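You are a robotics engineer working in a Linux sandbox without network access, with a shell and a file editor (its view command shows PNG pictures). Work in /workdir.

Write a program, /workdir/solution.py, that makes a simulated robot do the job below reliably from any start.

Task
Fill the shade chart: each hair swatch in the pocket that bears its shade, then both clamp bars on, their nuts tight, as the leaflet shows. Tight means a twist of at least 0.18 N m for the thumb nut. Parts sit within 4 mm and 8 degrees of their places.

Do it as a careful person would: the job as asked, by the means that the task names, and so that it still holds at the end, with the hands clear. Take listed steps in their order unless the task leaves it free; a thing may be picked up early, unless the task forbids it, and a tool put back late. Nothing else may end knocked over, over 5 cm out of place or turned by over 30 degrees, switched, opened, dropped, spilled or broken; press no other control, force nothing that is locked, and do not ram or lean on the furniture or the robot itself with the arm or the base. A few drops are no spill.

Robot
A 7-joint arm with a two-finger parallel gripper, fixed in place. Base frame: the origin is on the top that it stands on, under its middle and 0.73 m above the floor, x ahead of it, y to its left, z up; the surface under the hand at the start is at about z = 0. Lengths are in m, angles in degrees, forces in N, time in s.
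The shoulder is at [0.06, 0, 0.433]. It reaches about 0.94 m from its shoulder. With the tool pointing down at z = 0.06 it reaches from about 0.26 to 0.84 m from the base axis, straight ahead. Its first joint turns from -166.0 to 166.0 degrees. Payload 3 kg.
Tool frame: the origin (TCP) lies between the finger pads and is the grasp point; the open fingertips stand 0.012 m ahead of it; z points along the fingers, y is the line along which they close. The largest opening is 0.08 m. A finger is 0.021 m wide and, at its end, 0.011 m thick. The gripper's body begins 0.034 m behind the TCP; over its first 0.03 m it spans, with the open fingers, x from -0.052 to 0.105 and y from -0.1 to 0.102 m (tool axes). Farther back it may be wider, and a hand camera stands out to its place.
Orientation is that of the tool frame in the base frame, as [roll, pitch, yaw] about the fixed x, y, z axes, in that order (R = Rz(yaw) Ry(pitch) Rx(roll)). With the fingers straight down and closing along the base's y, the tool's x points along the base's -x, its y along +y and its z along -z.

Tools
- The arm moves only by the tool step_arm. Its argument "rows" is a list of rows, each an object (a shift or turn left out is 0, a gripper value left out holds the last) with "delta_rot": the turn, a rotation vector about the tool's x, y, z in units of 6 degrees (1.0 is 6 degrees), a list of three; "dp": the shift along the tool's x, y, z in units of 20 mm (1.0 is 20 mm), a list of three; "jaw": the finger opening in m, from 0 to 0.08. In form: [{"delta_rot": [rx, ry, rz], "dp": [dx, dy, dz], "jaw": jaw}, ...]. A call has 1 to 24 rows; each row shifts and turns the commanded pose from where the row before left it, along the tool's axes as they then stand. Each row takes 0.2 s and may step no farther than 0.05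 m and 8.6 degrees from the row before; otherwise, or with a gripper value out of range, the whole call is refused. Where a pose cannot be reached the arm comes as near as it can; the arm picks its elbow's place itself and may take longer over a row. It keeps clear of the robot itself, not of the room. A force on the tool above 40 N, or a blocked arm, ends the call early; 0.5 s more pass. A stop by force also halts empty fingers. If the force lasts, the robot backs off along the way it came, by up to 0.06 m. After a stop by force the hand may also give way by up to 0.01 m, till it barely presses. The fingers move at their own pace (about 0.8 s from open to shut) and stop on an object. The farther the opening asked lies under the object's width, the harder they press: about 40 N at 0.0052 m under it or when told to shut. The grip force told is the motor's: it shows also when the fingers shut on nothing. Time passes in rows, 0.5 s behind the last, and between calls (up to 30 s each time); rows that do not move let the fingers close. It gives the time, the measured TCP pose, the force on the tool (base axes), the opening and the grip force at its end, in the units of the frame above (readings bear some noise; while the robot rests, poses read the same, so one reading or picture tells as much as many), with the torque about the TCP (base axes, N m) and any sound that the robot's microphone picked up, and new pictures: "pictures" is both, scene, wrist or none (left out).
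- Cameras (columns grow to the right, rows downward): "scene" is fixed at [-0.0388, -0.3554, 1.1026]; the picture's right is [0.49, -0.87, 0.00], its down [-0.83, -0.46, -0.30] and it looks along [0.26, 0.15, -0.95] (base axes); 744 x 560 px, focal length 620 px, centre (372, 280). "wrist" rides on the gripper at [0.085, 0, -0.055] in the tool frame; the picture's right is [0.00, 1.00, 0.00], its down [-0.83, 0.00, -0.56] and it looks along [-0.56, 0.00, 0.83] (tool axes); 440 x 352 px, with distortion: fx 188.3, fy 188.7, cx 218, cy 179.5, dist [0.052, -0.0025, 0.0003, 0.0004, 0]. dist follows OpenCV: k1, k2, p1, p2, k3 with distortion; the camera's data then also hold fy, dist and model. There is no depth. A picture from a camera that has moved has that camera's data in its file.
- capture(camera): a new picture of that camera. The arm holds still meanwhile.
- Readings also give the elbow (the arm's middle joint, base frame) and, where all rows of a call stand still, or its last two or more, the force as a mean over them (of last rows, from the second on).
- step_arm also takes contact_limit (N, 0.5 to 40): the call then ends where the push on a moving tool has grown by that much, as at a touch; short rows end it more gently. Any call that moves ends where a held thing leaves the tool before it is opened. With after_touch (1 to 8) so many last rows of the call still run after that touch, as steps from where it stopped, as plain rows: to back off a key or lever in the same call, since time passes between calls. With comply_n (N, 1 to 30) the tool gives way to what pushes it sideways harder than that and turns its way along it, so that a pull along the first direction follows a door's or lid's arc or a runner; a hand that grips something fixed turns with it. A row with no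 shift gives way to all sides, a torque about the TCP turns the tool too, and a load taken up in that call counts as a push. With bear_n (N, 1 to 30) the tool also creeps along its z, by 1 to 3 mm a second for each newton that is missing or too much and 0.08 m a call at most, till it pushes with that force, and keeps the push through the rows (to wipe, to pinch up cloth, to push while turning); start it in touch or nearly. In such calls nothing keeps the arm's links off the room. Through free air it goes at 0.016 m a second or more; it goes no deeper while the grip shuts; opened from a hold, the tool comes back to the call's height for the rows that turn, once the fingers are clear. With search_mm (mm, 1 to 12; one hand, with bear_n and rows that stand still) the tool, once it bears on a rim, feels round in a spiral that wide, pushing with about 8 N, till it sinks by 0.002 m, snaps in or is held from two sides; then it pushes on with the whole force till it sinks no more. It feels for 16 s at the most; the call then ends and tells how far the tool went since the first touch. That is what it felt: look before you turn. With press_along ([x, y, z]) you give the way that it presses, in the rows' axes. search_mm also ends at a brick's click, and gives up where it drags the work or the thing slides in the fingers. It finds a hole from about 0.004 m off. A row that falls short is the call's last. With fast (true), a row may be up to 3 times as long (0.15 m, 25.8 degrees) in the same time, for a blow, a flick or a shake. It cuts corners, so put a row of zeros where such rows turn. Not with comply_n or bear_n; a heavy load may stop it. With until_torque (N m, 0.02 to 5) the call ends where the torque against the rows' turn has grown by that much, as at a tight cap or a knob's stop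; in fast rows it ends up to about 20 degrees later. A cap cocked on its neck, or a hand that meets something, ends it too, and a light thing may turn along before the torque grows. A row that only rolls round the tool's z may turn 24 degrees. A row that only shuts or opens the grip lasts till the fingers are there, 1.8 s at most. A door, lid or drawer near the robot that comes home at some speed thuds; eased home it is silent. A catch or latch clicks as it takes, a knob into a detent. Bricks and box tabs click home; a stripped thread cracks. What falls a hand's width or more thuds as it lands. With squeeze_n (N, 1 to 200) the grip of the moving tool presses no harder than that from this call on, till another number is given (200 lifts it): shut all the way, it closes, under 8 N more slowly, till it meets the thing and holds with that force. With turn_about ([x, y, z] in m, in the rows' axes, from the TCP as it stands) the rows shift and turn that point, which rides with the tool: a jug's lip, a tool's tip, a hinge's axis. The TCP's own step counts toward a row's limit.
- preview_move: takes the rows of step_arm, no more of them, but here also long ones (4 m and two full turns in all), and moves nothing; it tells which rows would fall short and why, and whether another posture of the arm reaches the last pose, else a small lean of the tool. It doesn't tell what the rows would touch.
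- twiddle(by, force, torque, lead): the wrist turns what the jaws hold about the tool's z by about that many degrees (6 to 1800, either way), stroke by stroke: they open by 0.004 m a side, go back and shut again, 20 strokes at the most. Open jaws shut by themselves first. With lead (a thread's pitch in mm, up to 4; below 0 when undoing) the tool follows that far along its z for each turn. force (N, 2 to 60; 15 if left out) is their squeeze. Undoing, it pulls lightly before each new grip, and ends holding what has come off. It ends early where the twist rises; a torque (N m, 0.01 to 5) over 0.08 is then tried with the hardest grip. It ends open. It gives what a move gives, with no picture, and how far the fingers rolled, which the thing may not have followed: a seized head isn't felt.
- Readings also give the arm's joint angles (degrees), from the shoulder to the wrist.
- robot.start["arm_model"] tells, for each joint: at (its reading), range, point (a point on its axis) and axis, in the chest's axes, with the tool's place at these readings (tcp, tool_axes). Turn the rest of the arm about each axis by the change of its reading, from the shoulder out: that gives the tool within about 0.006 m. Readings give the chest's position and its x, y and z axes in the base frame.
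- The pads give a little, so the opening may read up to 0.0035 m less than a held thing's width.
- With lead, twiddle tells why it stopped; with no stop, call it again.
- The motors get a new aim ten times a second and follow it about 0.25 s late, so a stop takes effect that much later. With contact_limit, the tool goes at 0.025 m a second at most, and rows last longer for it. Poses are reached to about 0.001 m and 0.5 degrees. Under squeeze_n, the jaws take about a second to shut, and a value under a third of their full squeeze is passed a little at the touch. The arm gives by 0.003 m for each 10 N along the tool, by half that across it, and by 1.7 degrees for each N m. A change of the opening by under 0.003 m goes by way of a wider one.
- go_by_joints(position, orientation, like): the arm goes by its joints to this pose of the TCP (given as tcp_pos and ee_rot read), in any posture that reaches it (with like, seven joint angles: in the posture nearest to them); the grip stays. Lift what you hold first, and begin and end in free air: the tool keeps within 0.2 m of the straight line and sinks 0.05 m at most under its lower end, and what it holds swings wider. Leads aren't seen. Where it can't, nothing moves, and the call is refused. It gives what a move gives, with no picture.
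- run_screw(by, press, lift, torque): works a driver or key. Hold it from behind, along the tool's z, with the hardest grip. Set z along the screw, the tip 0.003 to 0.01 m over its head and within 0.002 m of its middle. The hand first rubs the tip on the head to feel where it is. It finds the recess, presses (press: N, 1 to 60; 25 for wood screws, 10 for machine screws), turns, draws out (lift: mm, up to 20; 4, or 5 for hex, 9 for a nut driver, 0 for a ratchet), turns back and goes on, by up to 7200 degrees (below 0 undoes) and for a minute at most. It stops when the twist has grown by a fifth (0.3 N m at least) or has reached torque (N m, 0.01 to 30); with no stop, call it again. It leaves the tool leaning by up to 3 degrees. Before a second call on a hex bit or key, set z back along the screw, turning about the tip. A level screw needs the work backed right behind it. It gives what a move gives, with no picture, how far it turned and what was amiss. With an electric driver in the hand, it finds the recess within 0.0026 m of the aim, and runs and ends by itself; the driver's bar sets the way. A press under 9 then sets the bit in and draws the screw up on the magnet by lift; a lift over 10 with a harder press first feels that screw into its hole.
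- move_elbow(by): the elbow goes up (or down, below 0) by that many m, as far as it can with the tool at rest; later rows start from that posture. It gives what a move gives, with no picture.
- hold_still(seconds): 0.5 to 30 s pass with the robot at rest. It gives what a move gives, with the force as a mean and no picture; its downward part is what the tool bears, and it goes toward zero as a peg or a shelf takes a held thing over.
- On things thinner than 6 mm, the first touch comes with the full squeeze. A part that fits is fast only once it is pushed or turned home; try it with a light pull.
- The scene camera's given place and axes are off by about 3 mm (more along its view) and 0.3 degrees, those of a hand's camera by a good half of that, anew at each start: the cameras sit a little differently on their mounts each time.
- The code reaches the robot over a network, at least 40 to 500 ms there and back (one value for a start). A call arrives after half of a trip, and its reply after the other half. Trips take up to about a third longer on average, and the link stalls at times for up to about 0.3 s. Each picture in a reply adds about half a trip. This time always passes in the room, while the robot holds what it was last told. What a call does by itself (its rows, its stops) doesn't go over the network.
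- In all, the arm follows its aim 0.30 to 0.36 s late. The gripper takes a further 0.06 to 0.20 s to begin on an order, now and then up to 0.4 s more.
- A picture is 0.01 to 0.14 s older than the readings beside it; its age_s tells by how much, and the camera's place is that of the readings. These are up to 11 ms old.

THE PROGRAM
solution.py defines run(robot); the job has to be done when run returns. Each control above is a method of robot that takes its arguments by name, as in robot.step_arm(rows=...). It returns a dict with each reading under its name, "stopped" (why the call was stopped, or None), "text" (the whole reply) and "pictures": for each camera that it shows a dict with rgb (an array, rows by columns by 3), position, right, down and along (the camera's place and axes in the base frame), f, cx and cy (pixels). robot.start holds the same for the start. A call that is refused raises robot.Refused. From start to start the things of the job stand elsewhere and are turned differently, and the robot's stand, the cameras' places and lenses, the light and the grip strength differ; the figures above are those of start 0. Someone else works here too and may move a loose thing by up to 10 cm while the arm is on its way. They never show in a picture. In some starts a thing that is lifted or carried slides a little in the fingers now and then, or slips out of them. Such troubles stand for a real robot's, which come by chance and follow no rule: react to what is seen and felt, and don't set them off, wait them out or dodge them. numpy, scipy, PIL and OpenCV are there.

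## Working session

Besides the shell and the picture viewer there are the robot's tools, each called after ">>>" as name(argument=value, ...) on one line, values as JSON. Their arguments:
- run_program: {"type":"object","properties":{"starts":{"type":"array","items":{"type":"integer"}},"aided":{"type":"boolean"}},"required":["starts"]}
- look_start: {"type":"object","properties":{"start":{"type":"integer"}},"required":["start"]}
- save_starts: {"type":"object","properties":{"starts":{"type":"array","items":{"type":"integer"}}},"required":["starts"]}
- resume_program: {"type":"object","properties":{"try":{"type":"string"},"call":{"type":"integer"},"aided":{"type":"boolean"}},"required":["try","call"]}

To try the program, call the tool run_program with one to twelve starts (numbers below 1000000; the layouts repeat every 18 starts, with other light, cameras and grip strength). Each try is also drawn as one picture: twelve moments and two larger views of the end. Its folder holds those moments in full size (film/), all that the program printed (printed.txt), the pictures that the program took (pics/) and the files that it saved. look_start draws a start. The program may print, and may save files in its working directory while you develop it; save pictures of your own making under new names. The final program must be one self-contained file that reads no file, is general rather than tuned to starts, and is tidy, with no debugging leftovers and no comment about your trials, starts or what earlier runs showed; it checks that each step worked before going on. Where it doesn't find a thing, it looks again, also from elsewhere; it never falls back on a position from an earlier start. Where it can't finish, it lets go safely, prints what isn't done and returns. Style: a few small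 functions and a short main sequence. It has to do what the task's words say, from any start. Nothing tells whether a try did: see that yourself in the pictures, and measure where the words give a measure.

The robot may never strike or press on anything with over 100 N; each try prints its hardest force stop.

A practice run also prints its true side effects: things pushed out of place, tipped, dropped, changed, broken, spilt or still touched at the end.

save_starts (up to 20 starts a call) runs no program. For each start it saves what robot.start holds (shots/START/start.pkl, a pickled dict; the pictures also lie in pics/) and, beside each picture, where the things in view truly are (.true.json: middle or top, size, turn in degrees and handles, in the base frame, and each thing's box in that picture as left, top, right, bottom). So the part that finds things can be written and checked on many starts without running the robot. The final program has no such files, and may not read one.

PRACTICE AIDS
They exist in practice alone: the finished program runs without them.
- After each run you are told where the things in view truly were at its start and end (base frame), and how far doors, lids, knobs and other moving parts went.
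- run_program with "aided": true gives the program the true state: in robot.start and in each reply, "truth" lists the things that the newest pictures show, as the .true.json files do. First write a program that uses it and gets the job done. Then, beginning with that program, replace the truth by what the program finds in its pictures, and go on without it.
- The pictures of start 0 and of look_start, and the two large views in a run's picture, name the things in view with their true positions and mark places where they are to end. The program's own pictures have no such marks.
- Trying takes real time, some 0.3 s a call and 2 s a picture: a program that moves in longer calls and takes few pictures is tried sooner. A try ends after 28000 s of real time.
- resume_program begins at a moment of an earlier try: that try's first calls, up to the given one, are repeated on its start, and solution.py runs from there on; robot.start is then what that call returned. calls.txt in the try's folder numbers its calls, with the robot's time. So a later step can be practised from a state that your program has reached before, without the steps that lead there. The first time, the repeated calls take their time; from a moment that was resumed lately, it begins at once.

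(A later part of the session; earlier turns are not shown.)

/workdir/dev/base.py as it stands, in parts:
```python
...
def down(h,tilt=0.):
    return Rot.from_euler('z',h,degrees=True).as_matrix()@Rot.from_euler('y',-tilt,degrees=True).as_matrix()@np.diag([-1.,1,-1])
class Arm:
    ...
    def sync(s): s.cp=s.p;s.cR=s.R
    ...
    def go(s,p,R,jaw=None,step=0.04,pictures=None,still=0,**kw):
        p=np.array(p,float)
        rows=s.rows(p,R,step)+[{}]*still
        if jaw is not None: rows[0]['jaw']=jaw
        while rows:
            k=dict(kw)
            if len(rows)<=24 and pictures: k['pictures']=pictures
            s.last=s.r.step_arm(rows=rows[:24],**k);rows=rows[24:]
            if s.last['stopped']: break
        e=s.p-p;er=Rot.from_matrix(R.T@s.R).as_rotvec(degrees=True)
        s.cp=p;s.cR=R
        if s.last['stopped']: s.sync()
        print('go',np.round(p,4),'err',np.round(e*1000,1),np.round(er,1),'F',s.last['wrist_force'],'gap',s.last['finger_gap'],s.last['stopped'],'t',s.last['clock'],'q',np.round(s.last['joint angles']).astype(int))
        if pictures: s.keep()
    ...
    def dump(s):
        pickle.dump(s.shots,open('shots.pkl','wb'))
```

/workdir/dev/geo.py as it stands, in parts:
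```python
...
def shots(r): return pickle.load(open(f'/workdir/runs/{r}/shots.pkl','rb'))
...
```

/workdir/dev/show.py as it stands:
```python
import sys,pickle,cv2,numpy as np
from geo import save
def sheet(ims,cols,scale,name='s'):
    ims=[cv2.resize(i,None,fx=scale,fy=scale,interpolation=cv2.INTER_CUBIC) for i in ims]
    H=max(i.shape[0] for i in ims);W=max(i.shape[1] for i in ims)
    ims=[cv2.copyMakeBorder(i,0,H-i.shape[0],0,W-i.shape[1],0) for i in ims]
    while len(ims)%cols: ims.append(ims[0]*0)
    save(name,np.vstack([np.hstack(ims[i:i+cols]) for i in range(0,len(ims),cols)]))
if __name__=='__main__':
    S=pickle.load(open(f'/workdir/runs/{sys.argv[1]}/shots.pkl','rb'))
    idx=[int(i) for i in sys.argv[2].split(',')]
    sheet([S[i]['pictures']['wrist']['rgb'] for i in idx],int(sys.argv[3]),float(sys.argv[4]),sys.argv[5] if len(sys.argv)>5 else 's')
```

View /workdir/dev/o.png

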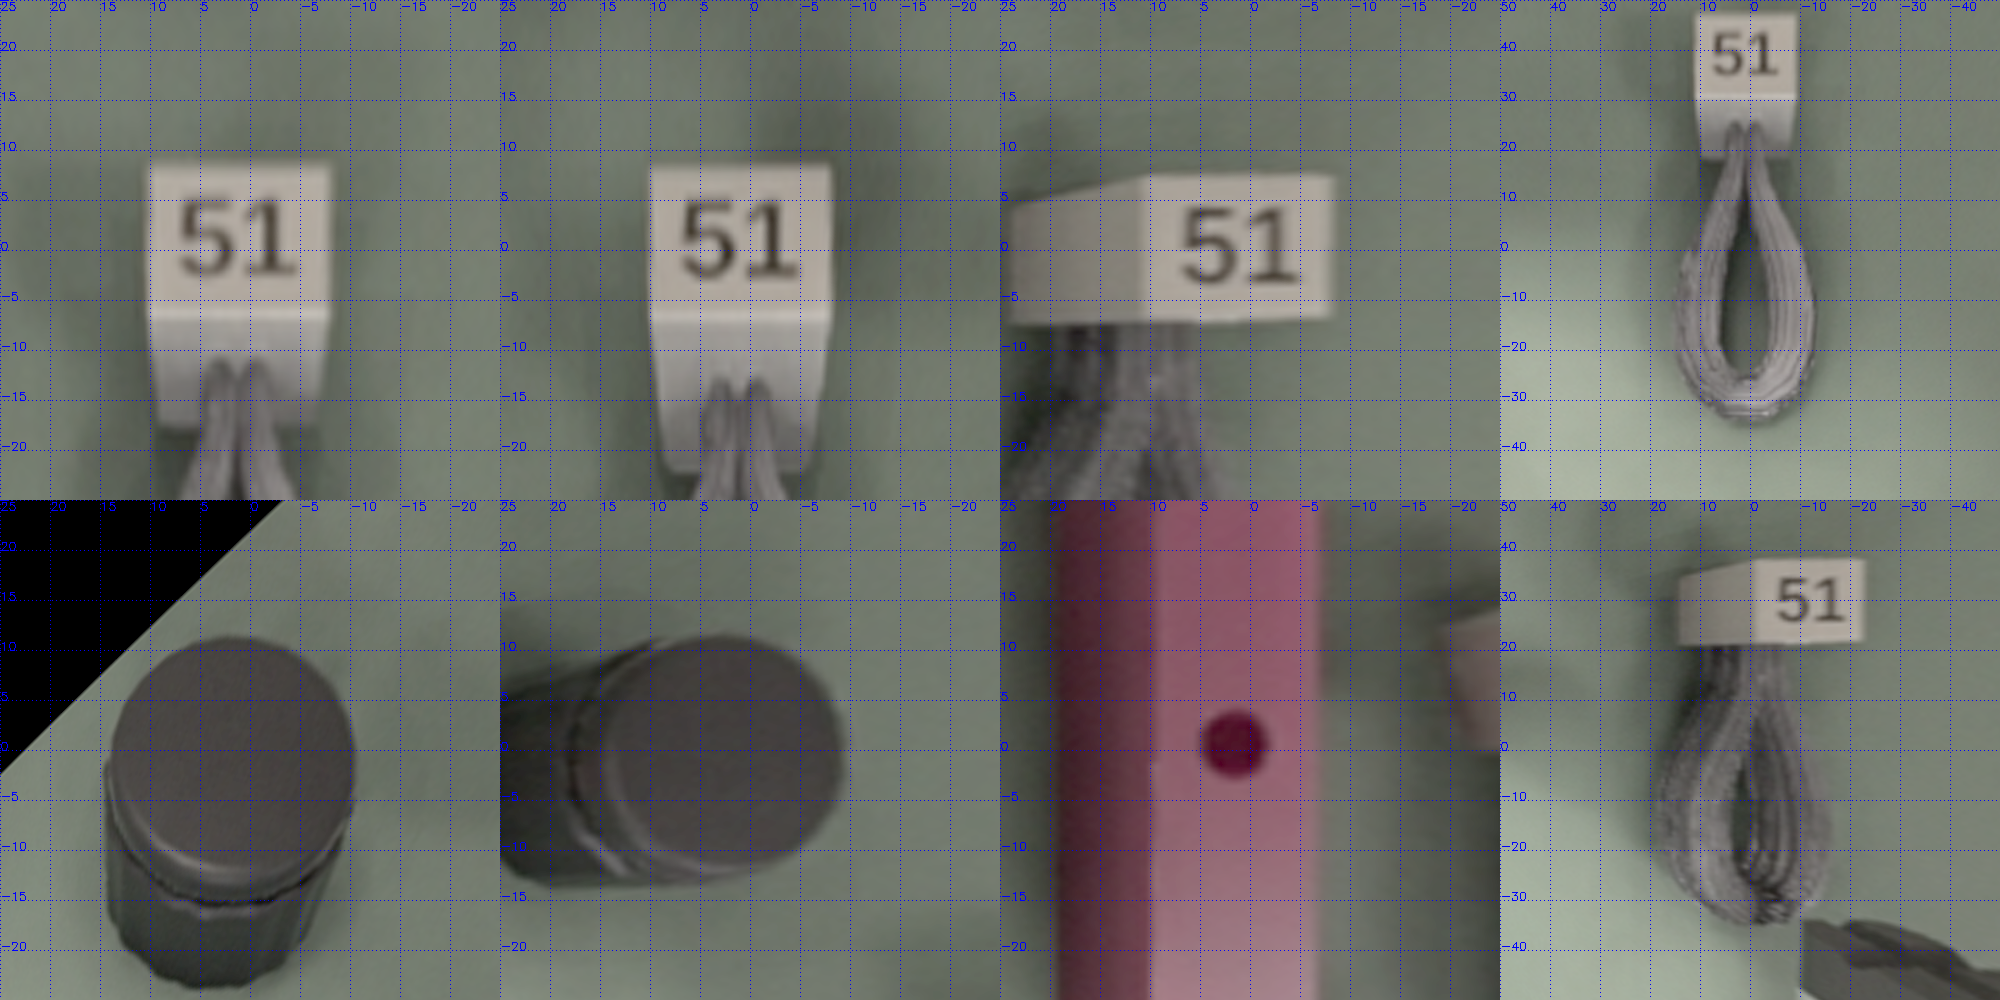

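```bash
cd /workdir; python - <<'E'
import pickle
S=pickle.load(open('runs/004_start0/shots.pkl','rb'))
print(S[5]['text'].split('chest axes')[1]);print([k for k in S[5]])
E
python - <<'E'
s=open('/workdir/dev/base.py').read()
s=s.replace("        if s.last['stopped']: s.sync()\n","        if s.last['stopped'] or np.linalg.norm(e)>.004 or np.linalg.norm(er)>2: s.sync();print(s.last['text'].split('1.0]]')[-1])\n")
s+='''
    def fine(s,p,R,n=4):
        for i in range(n):
            e=p-s.p;er=Rot.from_matrix(s.R.T@R).as_rotvec(degrees=True)
            print('  fine',np.round(e*1e3,1),er.round(2))
            if np.linalg.norm(e[:2])<.0002 and np.abs(er).max()<.2: break
            s.last=s.r.step_arm(rows=[{'dp':(s.R.T@e/.02).tolist(),'delta_rot':(er/6).tolist()},{}])
        s.cp=np.array(p);s.cR=R
    def say(s): print(s.last['text'].split('1.0]]')[-1],s.last['tcp_pos'],s.last['wrist_force'],s.last['ft_torque'],s.last['finger_gap'],s.last['gripper_force'],s.last['clock'])
'''
open('/workdir/dev/base.py','w').write(s)
E
cat > dev/x1.py <<'E'
def run(robot):
    a=Arm(robot)
    h=np.degrees(-0.1799);c=np.array([0.3089,-0.0923,0]);M=Rot.from_euler('z',h,degrees=True).as_matrix()
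    def W(u,v,z): return c+M@[u,v,z]
    Z=np.array([0,0,1.])
    try:
        a.go([0.40,-0.1,0.33],down(-10))
        t=np.array([.285,-.54,0])+Rot.from_euler('z',11,degrees=True).apply([.0286,.0012,0])
        R=down(11)
        a.go(t+Z*.08,R,jaw=.032)
        a.go(t+Z*.04,R);a.fine(t+Z*.04,R)
        a.go(t+Z*.022,R,contact_limit=5,pictures='wrist');a.fine(t+Z*.022,R)
        a.go(t+Z*.022,R,jaw=0,pictures='wrist');a.say()
        a.go(t+Z*.09,R,pictures='wrist')
        p=W(.0525,-.076,0);R=down(h)
        a.go(p+Z*.09,R,pictures='wrist')
        a.go(p+Z*.041,R);a.fine(p+Z*.041,R)
        a.go(p+Z*.041,R,pictures='wrist')
        a.go(p+Z*.030,R,contact_limit=4,step=.002,pictures='wrist');a.say()
        a.go(a.cp,R,jaw=.023,still=2,pictures='wrist');a.say()
        a.go(p+Z*.09,R,pictures='both')
        # bar
        t=np.array([.279,-.31,0])+Rot.from_euler('z',-10,degrees=True).apply([.0005,.0012,0]);R=down(-10)
        a.go(t+Z*.09,R,jaw=.03,pictures='wrist')
        a.go(t+Z*.03,R);a.fine(t+Z*.03,R)
        a.go(t+Z*.014,R,contact_limit=5,pictures='wrist');a.fine(t+Z*.014,R)
        a.go(t+Z*.014,R,jaw=0,pictures='wrist');a.say()
        a.go(t+Z*.09,R,pictures='both')
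        a.go(W(-.03,-.1,.09),down(h+45))
        p=W(.0525,0,0);R=down(h+90)
        a.go(p+Z*.09,R,pictures='wrist')
        a.go(p+Z*.07,R);a.fine(p+Z*.07,R)
        a.go(p+Z*.07,R,pictures='wrist')
        a.go(p+Z*.04,R,contact_limit=4,step=.002,pictures='wrist');a.say()
        a.go(a.cp,R,jaw=.025,still=2,pictures='wrist');a.say()
        a.go(p+Z*.12,R,pictures='both')
        # nut
        t=np.array([.353-.0006,-.465+.0015,0]);R=down(-10)
        a.go(t+Z*.1,R,jaw=.04,pictures='wrist')
        a.go(t+Z*.035,R);a.fine(t+Z*.035,R)
        a.go(t+Z*.016,R,contact_limit=5,pictures='wrist');a.fine(t+Z*.016,R)
        a.go(t+Z*.016,R,jaw=0,pictures='wrist');a.say()
        a.go(t+Z*.09,R,pictures='wrist')
        R=down(h)
        a.go(p+Z*.09,R)
        a.go(p+Z*.072,R);a.fine(p+Z*.072,R)
        a.go(p+Z*.072,R,pictures='wrist')
        a.go(p+Z*.052,R,contact_limit=4,step=.002,pictures='wrist');a.say()
        for i in range(3):
            a.last=robot.twiddle(by=720,force=15,torque=.3,lead=.8);a.say();print(a.last['joint angles'],a.last['ee_rot']);a.sync()
            a.go(a.cp,a.cR,pictures='wrist')
    finally:
        a.dump()
E
cat dev/base.py dev/x1.py > solution.py
```

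```text
: [[1.0, 0.0, 0.0], [0.0, 1.0, 0.0], [0.0, 0.0, 1.0]]
['stopped', 'text', 'clock', 'tcp_pos', 'ee_rot', 'wrist_force', 'ft_torque', 'finger_gap', 'gripper_force', 'joint angles', 'elbow', 'out of reach, approached as far as the arm can', "joints allow a turn about the tool's z of", 'chest position', 'chest axes', 'pictures']
```

>>> run_program(starts=[0])

```text
start 0: the program ran to its end; ended at 271 s after 72 calls; force stops 0; side effects: none; picture: runs/005_start0/film.png
truly, at the start (base frame, m): black hair swatch middle [0.376, 0.142, 0.009], turned -85.0 degrees; brown hair swatch middle [0.427, -0.365, 0.009], turned -110.0 degrees; gold hair swatch middle [0.24, 0.251, 0.009], turned -122.0 degrees; cream hair swatch middle [0.117, -0.306, 0.009], turned -91.0 degrees; grey hair swatch middle [0.285, -0.54, 0.009], turned -79.0 degrees; orange hair swatch middle [0.4, 0.227, 0.009], turned -93.0 degrees; red hair swatch middle [0.064, -0.451, 0.009], turned -108.0 degrees; purple hair swatch middle [0.253, -0.359, 0.009], turned -81.0 degrees; blue hair swatch middle [0.437, 0.305, 0.009], turned -97.0 degrees; green hair swatch middle [0.2, -0.418, 0.009], turned -119.0 degrees; clamp bar middle [0.35, 0.107, 0.006], turned -3.0 degrees; clamp bar middle [0.279, -0.31, 0.006], turned -10.0 degrees; thumb nut middle [0.5, 0.17, 0.009], turned -96.0 degrees; thumb nut middle [0.353, -0.465, 0.009], turned -70.0 degrees; leaflet middle [0.593, -0.145, 0.133], turned -100.0 degrees
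truly, at the end (base frame, m): brown hair swatch middle [0.427, -0.365, 0.009], turned -110.0 degrees; cream hair swatch middle [0.117, -0.306, 0.009], turned -91.0 degrees; grey hair swatch middle [0.319, -0.172, 0.019], turned -100.0 degrees; red hair swatch middle [0.064, -0.451, 0.009], turned -108.0 degrees; pink hair swatch middle [0.184, 0.129, 0.009], turned -81.0 degrees; purple hair swatch middle [0.254, -0.359, 0.009], turned -81.0 degrees; green hair swatch middle [0.2, -0.418, 0.009], turned -119.0 degrees; clamp bar middle [0.35, 0.107, 0.006], turned -3.0 degrees; clamp bar middle [0.36, -0.103, 0.035], turned 79.0 degrees; thumb nut middle [0.36, -0.103, 0.05], turned -78.0 degrees; leaflet middle [0.593, -0.145, 0.133], turned -100.0 degrees
-0.2  0.2] F [0.4, -0.8, 0.4] gap 0.0248 None t 95.1 q [-40  51 -13 116  37  17 -74]
 [0.3514, -0.4636, 0.0158] [0.4, -0.8, 0.4] [-0.02, 0.01, -0.03] 0.0248 40.2 95.1
go [ 0.3524 -0.4635  0.09  ] err [-1.7  0.1  0.1] [ 0.  -0.1  0.2] F [-0.5, 0.0, 0.4] gap 0.0248 None t 96.6 q [-36  40 -19 122  33  22 -71]
go [ 0.3606 -0.1017  0.09  ] err [1.9 1.3 0.7] [-0.  -0.1 -0. ] F [0.3, -0.3, -0.4] gap 0.0248 None t 99.8 q [-20  25  14 159  57  -7 -54]
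go [ 0.3606 -0.1017  0.072 ] err [0.9 1.1 0.8] [-0.1 -0.1 -0. ] F [-0.6, -0.1, -0.6] gap 0.0248 None t 101.0 q [-27  31  20 157  56 -12 -55]
  fine [-0.9 -1.1 -0.8] [0.1  0.1  0.01]
  fine [-0.6  0.2  0.2] [0.1  0.2  0.01]
  fine [ 0.2  0.5 -0.7] [-0.3  -0.2  -0.49]
  fine [-0.3 -0.1  0.4] [0.1  0.1  0.01]
go [ 0.3606 -0.1017  0.072 ] err [-0.7 -0.3 -0.6] [-0.1 -0.1 -0. ] F [0.8, 0.1, -0.2] gap 0.0248 None t 107.8 q [-28  31  20 158  55 -12 -55]

stopped in row 4: the force on the tool changed by as much as was asked; the commanded pose now lies on the row's line, as far along as the tool got
go [ 0.3606 -0.1017  0.052 ] err [-0.2  0.2 16.2] [-0.1 -0.1 -0. ] F [0.0, 0.3, 0.5] gap 0.0248 stopped in row 4: the force on the tool changed by as much as was asked; the commanded pose now lies on the row's line, as far along as the tool got t 109.5 q [-29  32  21 157  55 -13 -55]

stopped in row 4: the force on the tool changed by as much as was asked; the commanded pose now lies on the row's line, as far along as the tool got [0.3604, -0.1015, 0.0682] [0.0, 0.3, 0.5] [-0.02, 0.03, 0.05] 0.0248 40.1 109.5

fingers rolled: 720.0
strokes: 5 [0.3596, -0.1027, 0.0662] [1.1, 0.2, 0.6] [-0.02, 0.01, -0.04] 0.0389 0.1 154.6
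[-38.6, 37.0, 31.0, 150.8, 79.4, -18.0, 98.6] [-179.6, 0.2, -10.3]
go [ 0.3596 -0.1027  0.0662] err [0.1 0.  0. ] [0. 0. 0.] F [-0.4, 0.3, -0.1] gap 0.0389 None t 155.8 q [-39  37  31 151  79 -18  99]

fingers rolled: 720.0
strokes: 5 [0.3603, -0.1028, 0.0638] [-0.5, 0.0, 0.5] [0.02, -0.01, 0.0] 0.0396 0.1 211.3
[-42.6, 38.9, 34.1, 151.8, 74.0, -21.2, 103.2] [-179.8, -0.5, -11.1]
go [ 0.3603 -0.1028  0.0638] err [0. 0. 0.] [0. 0. 0.] F [0.4, -0.7, -0.3] gap 0.0396 None t 212.5 q [-43  39  34 152  74 -21 103]

fingers rolled: 720.0
strokes: 5 [0.3597, -0.1025, 0.0618] [0.8, 0.1, -0.6] [0.03, 0.02, 0.02] 0.0385 0.0 269.0
[-39.7, 38.4, 31.7, 152.3, 72.0, -20.6, 106.3] [179.5, -0.4, -11.0]
go [ 0.3597 -0.1025  0.0618] err [0. 0. 0.] [0. 0. 0.] F [0.4, 0.4, 0.7] gap 0.0385 None t 270.2 q [-40  38  32 152  72 -21 106]
```

```bash
cd /workdir; d=$(ls -d runs/* | tail -1); echo $d; cat $d/printed.txt | grep -v '^$' | sed 's/ q \[.*//' | cut -c1-420 | head -110
```

```text
runs/005_start0
go [ 0.4  -0.1   0.33] err [-1.   1.3 -1.2] [-0.3 -0.2  0.1] F [-0.5, 0.4, 0.2] gap 0.0799 None t 1.9
go [ 0.3128 -0.5334  0.08  ] err [0.8 0.7 0.6] [-0.   0.2  0.1] F [-0.2, -0.5, -0.6] gap 0.0321 None t 5.4
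go [ 0.3128 -0.5334  0.04  ] err [ 0.4 -0.3  0.6] [0.1 0.2 0.2] F [-0.1, -0.2, -0.4] gap 0.0321 None t 6.6
  fine [-0.4  0.3 -0.6] [-0.1 -0.2 -0.2]
  fine [-0.3 -0.2  0.3] [0.  0.3 0.3]
  fine [ 0.  -0.1  0.1] [-0.1 -0.2 -0.2]
  fine [-0.2 -0.1  0. ] [0.  0.3 0.4]
go [ 0.3128 -0.5334  0.022 ] err [-0.6  0.1 -0.5] [-0.3  0.3  0.2] F [-0.1, 0.1, 0.4] gap 0.0321 None t 13.8
  fine [ 0.6 -0.1  0.5] [ 0.3 -0.3 -0.2]
  fine [ 0.2  0.1 -0.1] [-0.1 -0.2 -0.2]
  fine [-0.9 -0.4  0. ] [0.  0.2 0.3]
  fine [-0.2  0.   0.1] [-0.   0.2 -0.2]
go [ 0.3128 -0.5334  0.022 ] err [ 0.3 -0.   0. ] [ 0.  -0.2  0.2] F [0.0, 0.4, 1.0] gap 0.017 None t 19.9
 [0.3131, -0.5334, 0.022] [0.0, 0.4, 1.0] [0.01, -0.02, 0.02] 0.017 39.4 19.9
go [ 0.3128 -0.5334  0.09  ] err [-2.4 -0.4 -1.5] [ 0.  -0.2  0.2] F [0.1, -0.2, -0.3] gap 0.017 None t 21.4
go [ 0.347  -0.1765  0.09  ] err [-1.1 -2.1  1. ] [-0.2  0.1  0.1] F [0.0, 0.4, 0.0] gap 0.0165 None t 24.4
go [ 0.347  -0.1765  0.041 ] err [ 0.5 -1.8  1.2] [-0.2 -0.   0.1] F [0.0, 0.8, 0.6] gap 0.0165 None t 25.9
  fine [-0.5  1.8 -1.2] [ 0.2   0.   -0.09]
  fine [ 0.6 -0.8  0.3] [-0.2   0.3  -0.09]
  fine [-0.3  0.1  0.3] [ 0.2  -0.1  -0.09]
  fine [-0.1 -1.1  0.6] [ 0.2  -0.1  -0.09]
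go [ 0.347  -0.1765  0.041 ] err [-0.4 -0.1 -0.3] [0.5 0.1 0.1] F [0.5, 0.1, 0.2] gap 0.0165 None t 32.7
stopped in row 6: the force on the tool changed by as much as was asked; the commanded pose now lies on the row's line, as far along as the tool got
go [ 0.347  -0.1765  0.03  ] err [-0.2 -0.5  2.1] [0.5 0.1 0.1] F [-0.4, 0.8, 0.7] gap 0.0165 stopped in row 6: the force on the tool changed by as much as was asked; the commanded pose now lies on the row's line, as far along as the tool got t 35.3
stopped in row 6: the force on the tool changed by as much as was asked; the commanded pose now lies on the row's line, as far along as the tool got [0.3468, -0.177, 0.0321] [-0.4, 0.8, 0.7] [0.0, 0.0, 0.0] 0.0165 40.4 35.3
go [ 0.3468 -0.177   0.0321] err [-0.1  0.3 -0.2] [-0.3  0.1 -0.4] F [0.0, -0.6, -0.6] gap 0.0231 None t 37.1
 [0.3467, -0.1767, 0.0319] [0.0, -0.6, -0.6] [-0.03, 0.0, -0.01] 0.0231 0.0 37.1
go [ 0.347  -0.1765  0.09  ] err [-0.1  0.7  0.1] [-0.3  0.  -0.3] F [0.0, 0.3, 0.3] gap 0.0231 None t 38.7
go [ 0.2797 -0.3089  0.09  ] err [-1.  -0.6 -2. ] [-0.2 -0.2 -0.4] F [-1.2, 0.1, 0.5] gap 0.0296 None t 40.9
go [ 0.2797 -0.3089  0.03  ] err [-0.2  0.1 -2.2] [-0.  -0.1 -0.3] F [0.0, 0.6, 0.3] gap 0.0296 None t 42.5
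  fine [ 0.2 -0.1  2.2] [0.  0.1 0.3]
  fine [ 0.1 -0.  -0.6] [0.  0.2 0.3]
  fine [ 0.1 -0.1 -0.5] [-0.   0.2 -0.2]
go [ 0.2797 -0.3089  0.014 ] err [ 0.1 -0.2  0.3] [-0.4  0.1  0.2] F [-0.9, 0.1, 1.4] gap 0.0298 None t 47.1
  fine [-0.1  0.2 -0.3] [ 0.4 -0.1 -0.2]
  fine [-0.1  0.2  0.2] [-0.5 -0.2 -0.2]
  fine [-1.1 -0.3  0.1] [ 0.1 -0.1  0.3]
  fine [ 0.1  0.1 -0.1] [ 0.1 -0.1 -0.2]
go [ 0.2797 -0.3089  0.014 ] err [-0.2  0.5  0.3] [ 0.3 -0.1  0.2] F [-2.2, -1.9, 0.0] gap 0.0153 None t 54.3
 [0.2795, -0.3084, 0.0143] [-2.2, -1.9, 0.0] [0.09, -0.18, -0.03] 0.0153 39.4 54.3
go [ 0.2797 -0.3089  0.09  ] err [-0.4  0.8 -0.6] [-0.1 -0.2  0.1] F [0.1, 0.5, -0.3] gap 0.0153 None t 55.9
go [ 0.2615 -0.1853  0.09  ] err [-1.  -1.   0.9] [ 0.2 -0.3 -0. ] F [1.1, 0.0, -1.2] gap 0.0153 None t 58.4
go [ 0.3606 -0.1017  0.09  ] err [-2.1  0.1  1.1] [ 0.2 -0.1  0.2] F [0.2, 0.4, -0.5] gap 0.0153 None t 60.6
go [ 0.3606 -0.1017  0.07  ] err [-2.7  0.4  1.4] [ 0.3 -0.1 -0.2] F [-0.1, -0.1, -1.5] gap 0.0153 None t 62.1
  fine [ 2.7 -0.4 -1.4] [-0.3   0.1   0.21]
  fine [-1.5 -0.2 -0.3] [ 0.   -0.2  -0.19]
  fine [0.4 0.8 0.2] [ 0.   -0.1  -0.19]
  fine [-0.2 -0.7  0.7] [0.3  0.2  0.31]
go [ 0.3606 -0.1017  0.07  ] err [ 0.5 -0.   0.2] [ 0.4 -0.2  0.2] F [0.1, -0.2, -0.5] gap 0.0153 None t 68.9
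stopped in row 9: the force on the tool changed by as much as was asked; the commanded pose now lies on the row's line, as far along as the tool got
go [ 0.3606 -0.1017  0.04  ] err [ 0.2 -0.9 18.3] [ 0.4 -0.2  0.2] F [-0.1, -1.4, -1.0] gap 0.0153 stopped in row 9: the force on the tool changed by as much as was asked; the commanded pose now lies on the row's line, as far along as the tool got t 71.6
stopped in row 9: the force on the tool changed by as much as was asked; the commanded pose now lies on the row's line, as far along as the tool got [0.3608, -0.1026, 0.0583] [-0.1, -1.4, -1.0] [0.0, -0.02, 0.0] 0.0153 40.4 71.6
go [ 0.3608 -0.1026  0.0583] err [0.9 0.5 0.2] [-0.   0.2  0.2] F [-0.1, -0.4, -0.9] gap 0.0252 None t 73.4
 [0.3617, -0.1021, 0.0585] [-0.1, -0.4, -0.9] [0.0, -0.01, -0.05] 0.0252 0.0 73.4
go [ 0.3606 -0.1017  0.12  ] err [ 0.9  1.  -1.2] [-0.   0.1  0.2] F [0.0, -0.5, 0.3] gap 0.0252 None t 75.0
go [ 0.3524 -0.4635  0.1   ] err [0.5 0.8 1.5] [-0.  -0.1 -0.2] F [-0.4, 0.1, 0.2] gap 0.0405 None t 78.9
go [ 0.3524 -0.4635  0.035 ] err [1.  0.6 0.6] [ 0.1 -0.1 -0.3] F [-0.4, 0.1, -0.3] gap 0.0405 None t 80.4
  fine [-1.  -0.6 -0.6] [-0.1  0.1  0.3]
  fine [0.5 0.2 0. ] [-0.1  0.1 -0.2]
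  fine [-0.4  0.5  0. ] [ 0.3 -0.2 -0.2]
  fine [ 0.4 -0.9  0.2] [-0.4 -0.3  0.3]
go [ 0.3524 -0.4635  0.016 ] err [ 0.5 -0.6  0.4] [ 0.  -0.2  0.2] F [0.6, 1.0, -0.5] gap 0.0405 None t 87.8
  fine [-0.5  0.6 -0.4] [-0.   0.2 -0.2]
  fine [ 0.2 -0.4  0.3] [-0.   0.2 -0.2]
  fine [-0.6  0.7  0.4] [ 0.4 -0.1  0.3]
  fine [-0.1 -0.5 -0.8] [-0.3 -0.2  0.3]
go [ 0.3524 -0.4635  0.016 ] err [-1.  -0.1 -0.2] [ 0.  -0.2  0.2] F [0.4, -0.8, 0.4] gap 0.0248 None t 95.1
 [0.3514, -0.4636, 0.0158] [0.4, -0.8, 0.4] [-0.02, 0.01, -0.03] 0.0248 40.2 95.1
go [ 0.3524 -0.4635  0.09  ] err [-1.7  0.1  0.1] [ 0.  -0.1  0.2] F [-0.5, 0.0, 0.4] gap 0.0248 None t 96.6
go [ 0.3606 -0.1017  0.09  ] err [1.9 1.3 0.7] [-0.  -0.1 -0. ] F [0.3, -0.3, -0.4] gap 0.0248 None t 99.8
go [ 0.3606 -0.1017  0.072 ] err [0.9 1.1 0.8] [-0.1 -0.1 -0. ] F [-0.6, -0.1, -0.6] gap 0.0248 None t 101.0
  fine [-0.9 -1.1 -0.8] [0.1  0.1  0.01]
  fine [-0.6  0.2  0.2] [0.1  0.2  0.01]
  fine [ 0.2  0.5 -0.7] [-0.3  -0.2  -0.49]
  fine [-0.3 -0.1  0.4] [0.1  0.1  0.01]
go [ 0.3606 -0.1017  0.072 ] err [-0.7 -0.3 -0.6] [-0.1 -0.1 -0. ] F [0.8, 0.1, -0.2] gap 0.0248 None t 107.8
stopped in row 4: the force on the tool changed by as much as was asked; the commanded pose now lies on the row's line, as far along as the tool got
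go [ 0.3606 -0.1017  0.052 ] err [-0.2  0.2 16.2] [-0.1 -0.1 -0. ] F [0.0, 0.3, 0.5] gap 0.0248 stopped in row 4: the force on the tool changed by as much as was asked; the commanded pose now lies on the row's line, as far along as the tool got t 109.5
stopped in row 4: the force on the tool changed by as much as was asked; the commanded pose now lies on the row's line, as far along as the tool got [0.3604, -0.1015, 0.0682] [0.0, 0.3, 0.5] [-0.02, 0.03, 0.05] 0.0248 40.1 109.5
fingers rolled: 720.0
strokes: 5 [0.3596, -0.1027, 0.0662] [1.1, 0.2, 0.6] [-0.02, 0.01, -0.04] 0.0389 0.1 154.6
[-38.6, 37.0, 31.0, 150.8, 79.4, -18.0, 98.6] [-179.6, 0.2, -10.3]
go [ 0.3596 -0.1027  0.0662] err [0.1 0.  0. ] [0. 0. 0.] F [-0.4, 0.3, -0.1] gap 0.0389 None t 155.8
fingers rolled: 720.0
strokes: 5 [0.3603, -0.1028, 0.0638] [-0.5, 0.0, 0.5] [0.02, -0.01, 0.0] 0.0396 0.1 211.3
[-42.6, 38.9, 34.1, 151.8, 74.0, -21.2, 103.2] [-179.8, -0.5, -11.1]
go [ 0.3603 -0.1028  0.0638] err [0. 0. 0.] [0. 0. 0.] F [0.4, -0.7, -0.3] gap 0.0396 None t 212.5
fingers rolled: 720.0
strokes: 5 [0.3597, -0.1025, 0.0618] [0.8, 0.1, -0.6] [0.03, 0.02, 0.02] 0.0385 0.0 269.0
[-39.7, 38.4, 31.7, 152.3, 72.0, -20.6, 106.3] [179.5, -0.4, -11.0]
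go [ 0.3597 -0.1025  0.0618] err [0. 0. 0.] [0. 0. 0.] F [0.4, 0.4, 0.7] gap 0.0385 None t 270.2
```

```bash
cd /workdir/dev; python show.py 005_start0 1,3,4,6,7,10,13,14,15,19,22,26 4 1.15 s1
```

```text
Traceback (most recent call last):
  File "/workdir/dev/show.py", line 12, in <module>
    sheet([S[i]['pictures']['wrist']['rgb'] for i in idx],int(sys.argv[3]),float(sys.argv[4]),sys.argv[5] if len(sys.argv)>5 else 's')
           ~^^^
IndexError: list index out of range
```

View /workdir/dev/s1.png

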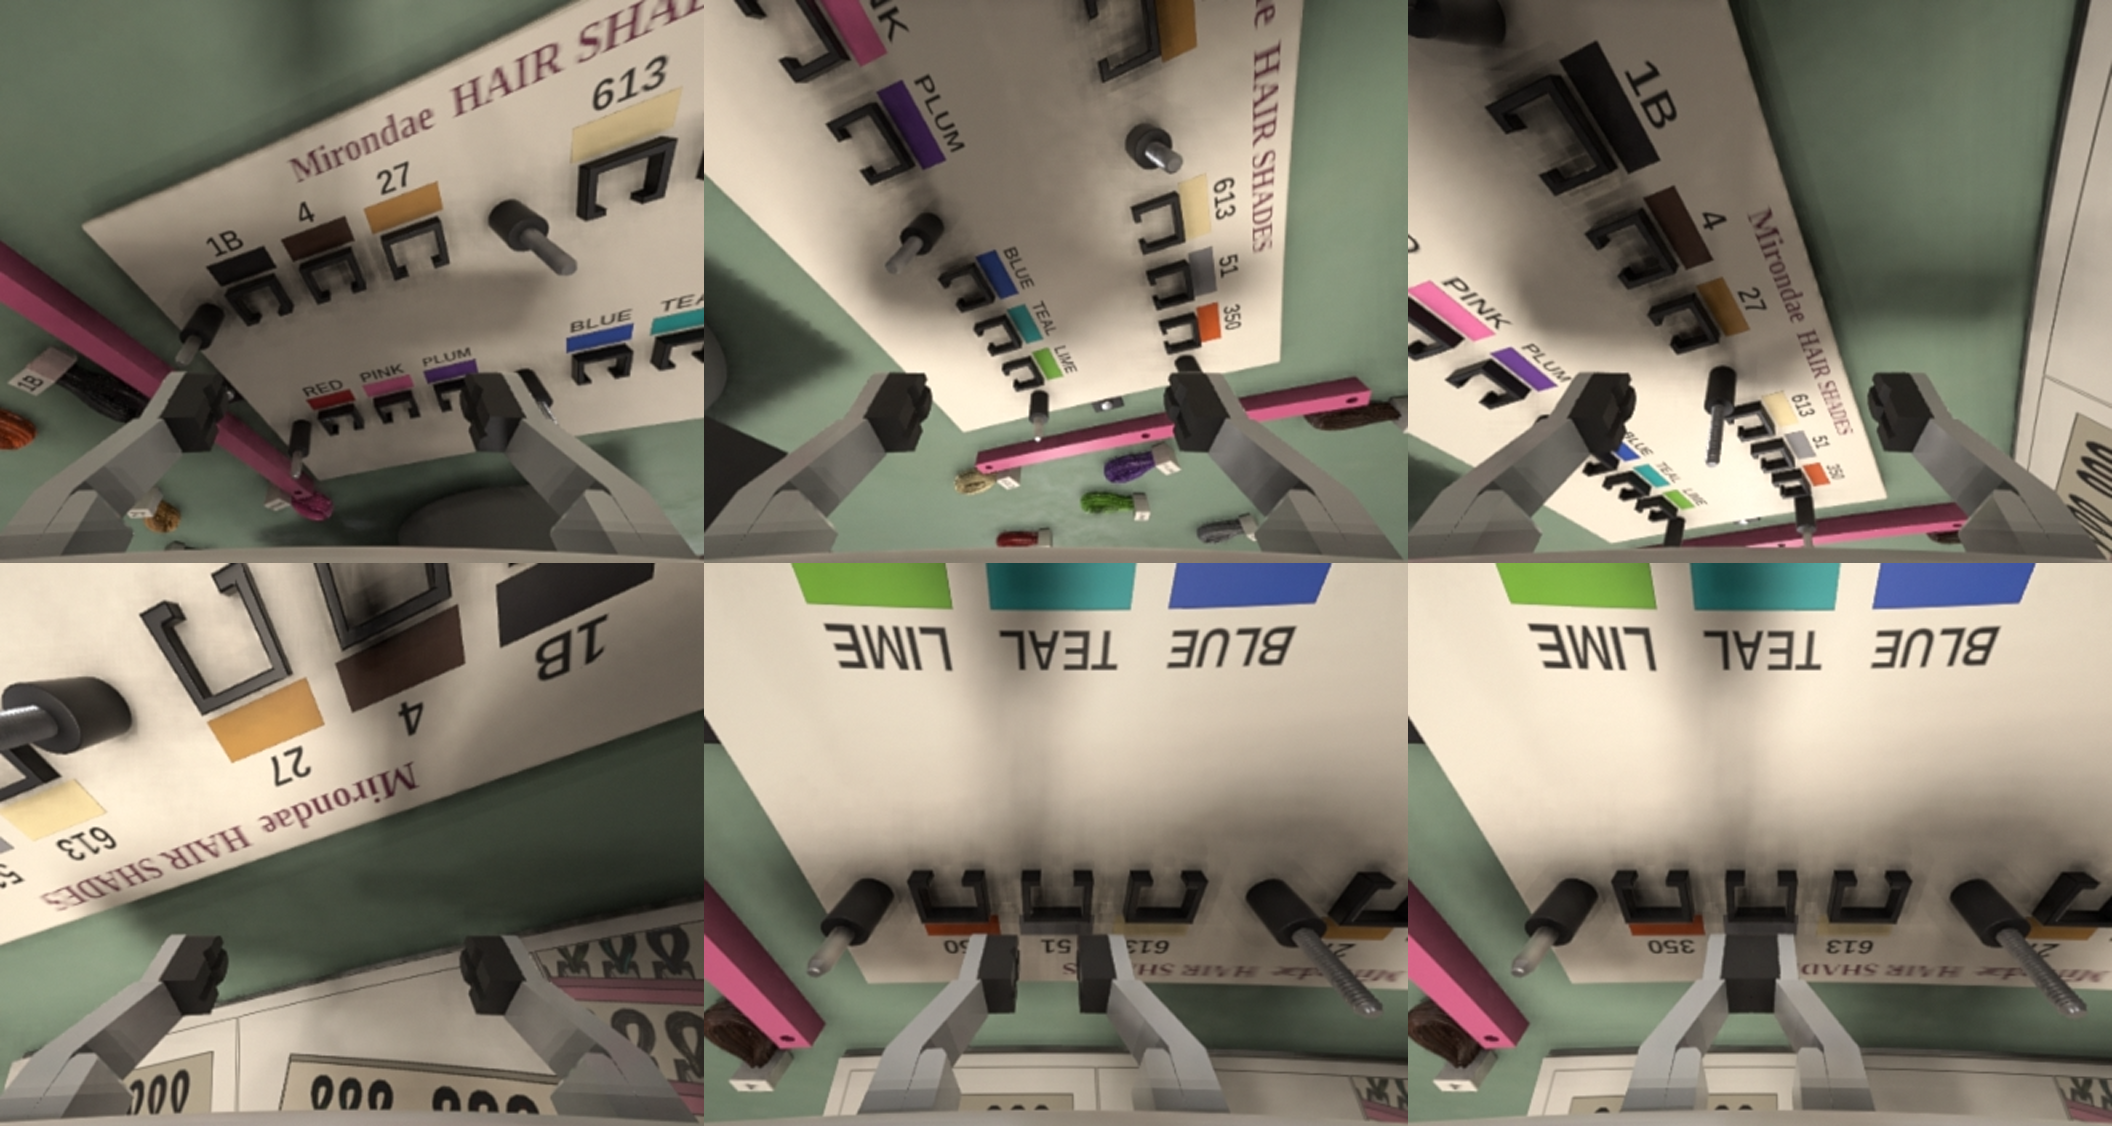

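```bash
cd /workdir/dev; python show.py 005_start0 1,2,4,6,7,10,13,14,15,19,22,25 4 1.15 s1
```

```text
(no output)
```

View /workdir/dev/s1.png

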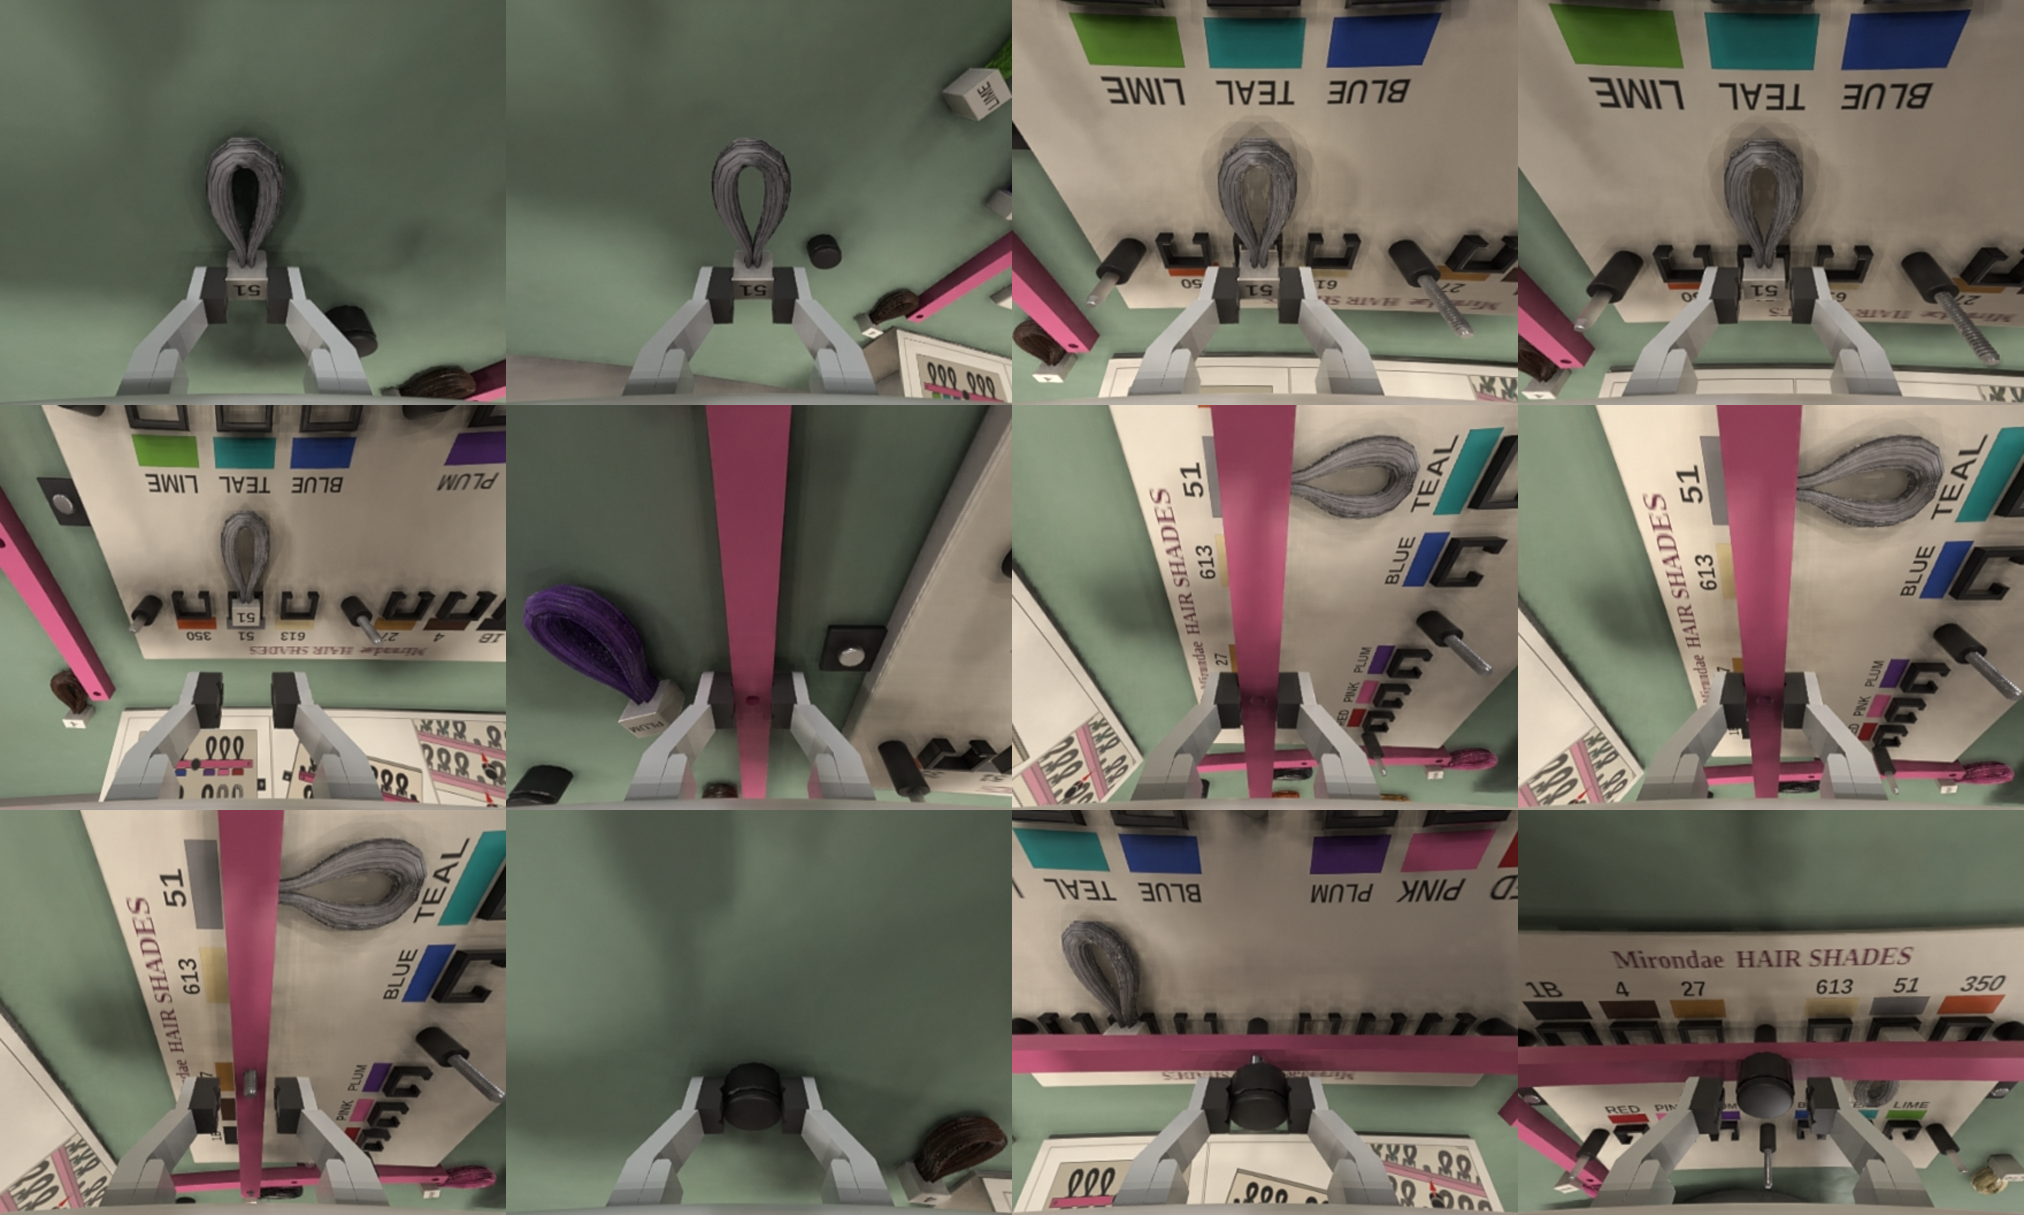

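```bash
cd /workdir; cat > dev/x1.py <<'E'
def run(robot):
    a=Arm(robot)
    Z=np.array([0,0,1.])
    try:
        for i in range(2):
            a.last=robot.twiddle(by=540,force=15,torque=.3,lead=1.0);a.say();print(a.last['joint angles'],a.last['ee_rot'],{k:v for k,v in a.last.items() if k not in ('text','pictures')});a.sync()
            if 'twist' in a.last['text'] or a.last['stopped']: break
        a.go(a.cp+Z*.06,a.cR,pictures='wrist')
        a.go([.36,-.1,.14],down(80))
        a.go([.36,-.1,.14],down(-10))
        for p in ([.36,-.2,.1],[.27,-.02,.1],[.27,-.2,.1],[.39,0,.1]):
            p=np.array(p);R=down(-10,-15 if p[0]<.3 else 0)
            a.go(p+Z*.03,R);a.go(p,R)
            for k in range(6):
                e=p-a.p
                d=e*[1,1,0]-Z*.001;p=p-Z*.001
                a.last=robot.step_arm(rows=[{'dp':(R.T@d/.02).tolist()}])
                print('   ',((a.p-p)*1e3).round(1),Rot.from_matrix(R.T@a.R).as_rotvec(degrees=True).round(1))
                a.cp=a.cp+d
            a.last=robot.step_arm(rows=[{}]);print('  still ',((a.p-p)*1e3).round(1))
            a.last=robot.hold_still(seconds=1);print('  hold ',((a.p-p)*1e3).round(1))
            a.go(a.cp-Z*.004,R,contact_limit=4,step=.002);print('  down ',((a.p-p)*1e3).round(1))
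    finally:
        a.dump()
E
cat dev/base.py dev/x1.py > solution.py
```

```text
(no output)
```

>>> resume_program(try="005_start0", call=72)

```text
start 0: the program ran to its end; ended at 226 s after 48 calls; force stops 0; side effects: none; picture: runs/006_start0/film.png
truly, at the start (base frame, m): black hair swatch middle [0.376, 0.142, 0.009], turned -85.0 degrees; brown hair swatch middle [0.427, -0.365, 0.009], turned -110.0 degrees; gold hair swatch middle [0.24, 0.251, 0.009], turned -122.0 degrees; cream hair swatch middle [0.117, -0.306, 0.009], turned -91.0 degrees; grey hair swatch middle [0.285, -0.54, 0.009], turned -79.0 degrees; orange hair swatch middle [0.4, 0.227, 0.009], turned -93.0 degrees; red hair swatch middle [0.064, -0.451, 0.009], turned -108.0 degrees; purple hair swatch middle [0.253, -0.359, 0.009], turned -81.0 degrees; blue hair swatch middle [0.437, 0.305, 0.009], turned -97.0 degrees; green hair swatch middle [0.2, -0.418, 0.009], turned -119.0 degrees; clamp bar middle [0.35, 0.107, 0.006], turned -3.0 degrees; clamp bar middle [0.279, -0.31, 0.006], turned -10.0 degrees; thumb nut middle [0.5, 0.17, 0.009], turned -96.0 degrees; thumb nut middle [0.353, -0.465, 0.009], turned -70.0 degrees; leaflet middle [0.593, -0.145, 0.133], turned -100.0 degrees
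truly, at the end (base frame, m): black hair swatch middle [0.376, 0.142, 0.009], turned -85.0 degrees; brown hair swatch middle [0.427, -0.365, 0.009], turned -110.0 degrees; gold hair swatch middle [0.24, 0.251, 0.009], turned -122.0 degrees; cream hair swatch middle [0.117, -0.306, 0.009], turned -91.0 degrees; grey hair swatch middle [0.319, -0.173, 0.019], turned -99.0 degrees; orange hair swatch middle [0.4, 0.227, 0.009], turned -93.0 degrees; red hair swatch middle [0.064, -0.451, 0.009], turned -108.0 degrees; purple hair swatch middle [0.253, -0.358, 0.009], turned -81.0 degrees; blue hair swatch middle [0.437, 0.305, 0.009], turned -97.0 degrees; green hair swatch middle [0.2, -0.418, 0.009], turned -119.0 degrees; clamp bar middle [0.35, 0.107, 0.006], turned -3.0 degrees; clamp bar middle [0.361, -0.103, 0.035], turned 80.0 degrees; thumb nut middle [0.5, 0.17, 0.009], turned -96.0 degrees; thumb nut middle [0.392, -0.065, 0.023], turned 25.0 degrees; leaflet middle [0.593, -0.145, 0.133], turned -100.0 degrees
 -0.1]
    [0.2 1.4 1.7] [-0.2 -0.2 -0.1]
    [0.6 0.5 0.8] [-0.2 -0.2 -0.1]
    [-0.3 -0.2  0.6] [-0.2 -0.2 -0.1]
    [-0.3 -0.1  0.7] [-0.2 -0.2 -0.1]
    [0.6 0.5 0.5] [-0.2 -0.2 -0.1]
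  still  [0.6 0.5 0.6]
  hold  [0.6 0.5 0.6]
go [ 0.3609 -0.1999  0.09  ] err [0.3 0.1 0.2] [-0.1 -0.2 -0.1] F [0.3, 0.2, -0.7] gap 0.0 None t 179.8 q [ -5  28 -14 150  70   7 -78]
  down  [ 1.2  0.2 -3.8]
go [ 0.27 -0.02  0.13] err [-1.1  0.4 -0.3] [-0.1 -0.4  0.2] F [0.0, 0.5, -0.5] gap 0.0 None t 182.3 q [ 59  12 -48 174  49  18 -29]
go [ 0.27 -0.02  0.1 ] err [-0.4  1.   0.7] [-0.  -0.3  0.1] F [0.0, -0.5, 0.7] gap 0.0 None t 183.5 q [ 46  21 -30 168  69  18 -44]
    [0.2 0.1 0.6] [-0.  -0.3  0.1]
    [0.3 0.1 0.7] [-0.  -0.3 -0. ]
    [0.2 0.  0.6] [-0.  -0.3 -0. ]
    [-0.8 -0.5  1.6] [-0.  -0.3  0.1]
    [ 0.6 -0.8  1.5] [-0.  -0.3  0.1]
    [-0.1  0.1  1.3] [-0.  -0.3  0.1]
  still  [0.  0.2 1.3]
  hold  [-0.1  0.2  1.3]
go [ 0.2699 -0.0199  0.09  ] err [0.2 0.4 0.1] [-0.  -0.3  0.1] F [0.1, -0.4, -0.2] gap 0.0 None t 195.2 q [ 44  25 -27 166  74  18 -48]
  down  [ 0.1  0.5 -3.9]
go [ 0.27 -0.2   0.13] err [ 1.4 -0.6  1.3] [-0.1  0.1 -0.1] F [0.0, -0.6, -1.1] gap 0.0 None t 197.4 q [ 33  27 -56 162  47  26 -60]
go [ 0.27 -0.2   0.1 ] err [ 2.5 -0.2  0.8] [ 0.   0.2 -0.1] F [0.5, -0.9, 0.6] gap 0.0 None t 198.6 q [ 22  32 -44 158  55  23 -65]
    [-1.2  0.1  0.9] [-0.1  0.1 -0.1]
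    [ 0.1 -0.1  0.9] [ 0.   0.1 -0.1]
    [-0.9 -0.9  0.7] [-0.1  0.1 -0.1]
    [-0.4  0.7  0.5] [ 0.   0.1 -0.1]
    [-0.1 -0.1  0.8] [-0.1  0.1 -0.1]
    [ 0.2 -0.2  0.8] [ 0.   0.1 -0.1]
  still  [ 0.2 -0.1  0.8]
  hold  [ 0.2 -0.1  0.8]
go [ 0.27   -0.1995  0.09  ] err [-0.2  0.1  0.5] [ 0.   0.1 -0.1] F [-0.8, -1.5, -0.3] gap 0.0 None t 210.3 q [ 19  33 -40 158  58  22 -68]
  down  [-0.2  0.6 -3.5]
go [0.39 0.   0.13] err [-0.1 -2.   2.1] [0.  0.  0.1] F [0.2, -0.5, 0.1] gap 0.0 None t 212.5 q [ 45  18 -30 160  64  10 -38]
go [0.39 0.   0.1 ] err [-0.7 -0.6  1.4] [-0.2  0.  -0. ] F [0.9, -0.3, 0.0] gap 0.0 None t 213.8 q [ 39  26 -22 154  81  10 -52]
    [ 0.3 -0.1  1.6] [-0.2  0.  -0. ]
    [ 0.3 -0.1  0.4] [-0.1  0.  -0. ]
    [-0.4  0.7  1.3] [-0.1  0.  -0. ]
    [ 0.2 -0.2  1.2] [-0.1  0.  -0. ]
    [ 0.2 -0.3  1.3] [-0.1  0.  -0. ]
    [-0.5  0.8  0.2] [-0.1  0.  -0. ]
  still  [-0.5  0.9  0.1]
  hold  [-0.5  0.9  0.1]
go [0.3901 0.0006 0.09  ] err [-0.5  0.4  1.3] [-0.1  0.  -0. ] F [-0.1, -0.6, -1.0] gap 0.0 None t 225.5 q [ 38  28 -21 153  85  10 -56]
  down  [-0.4  1.  -2.7]
```

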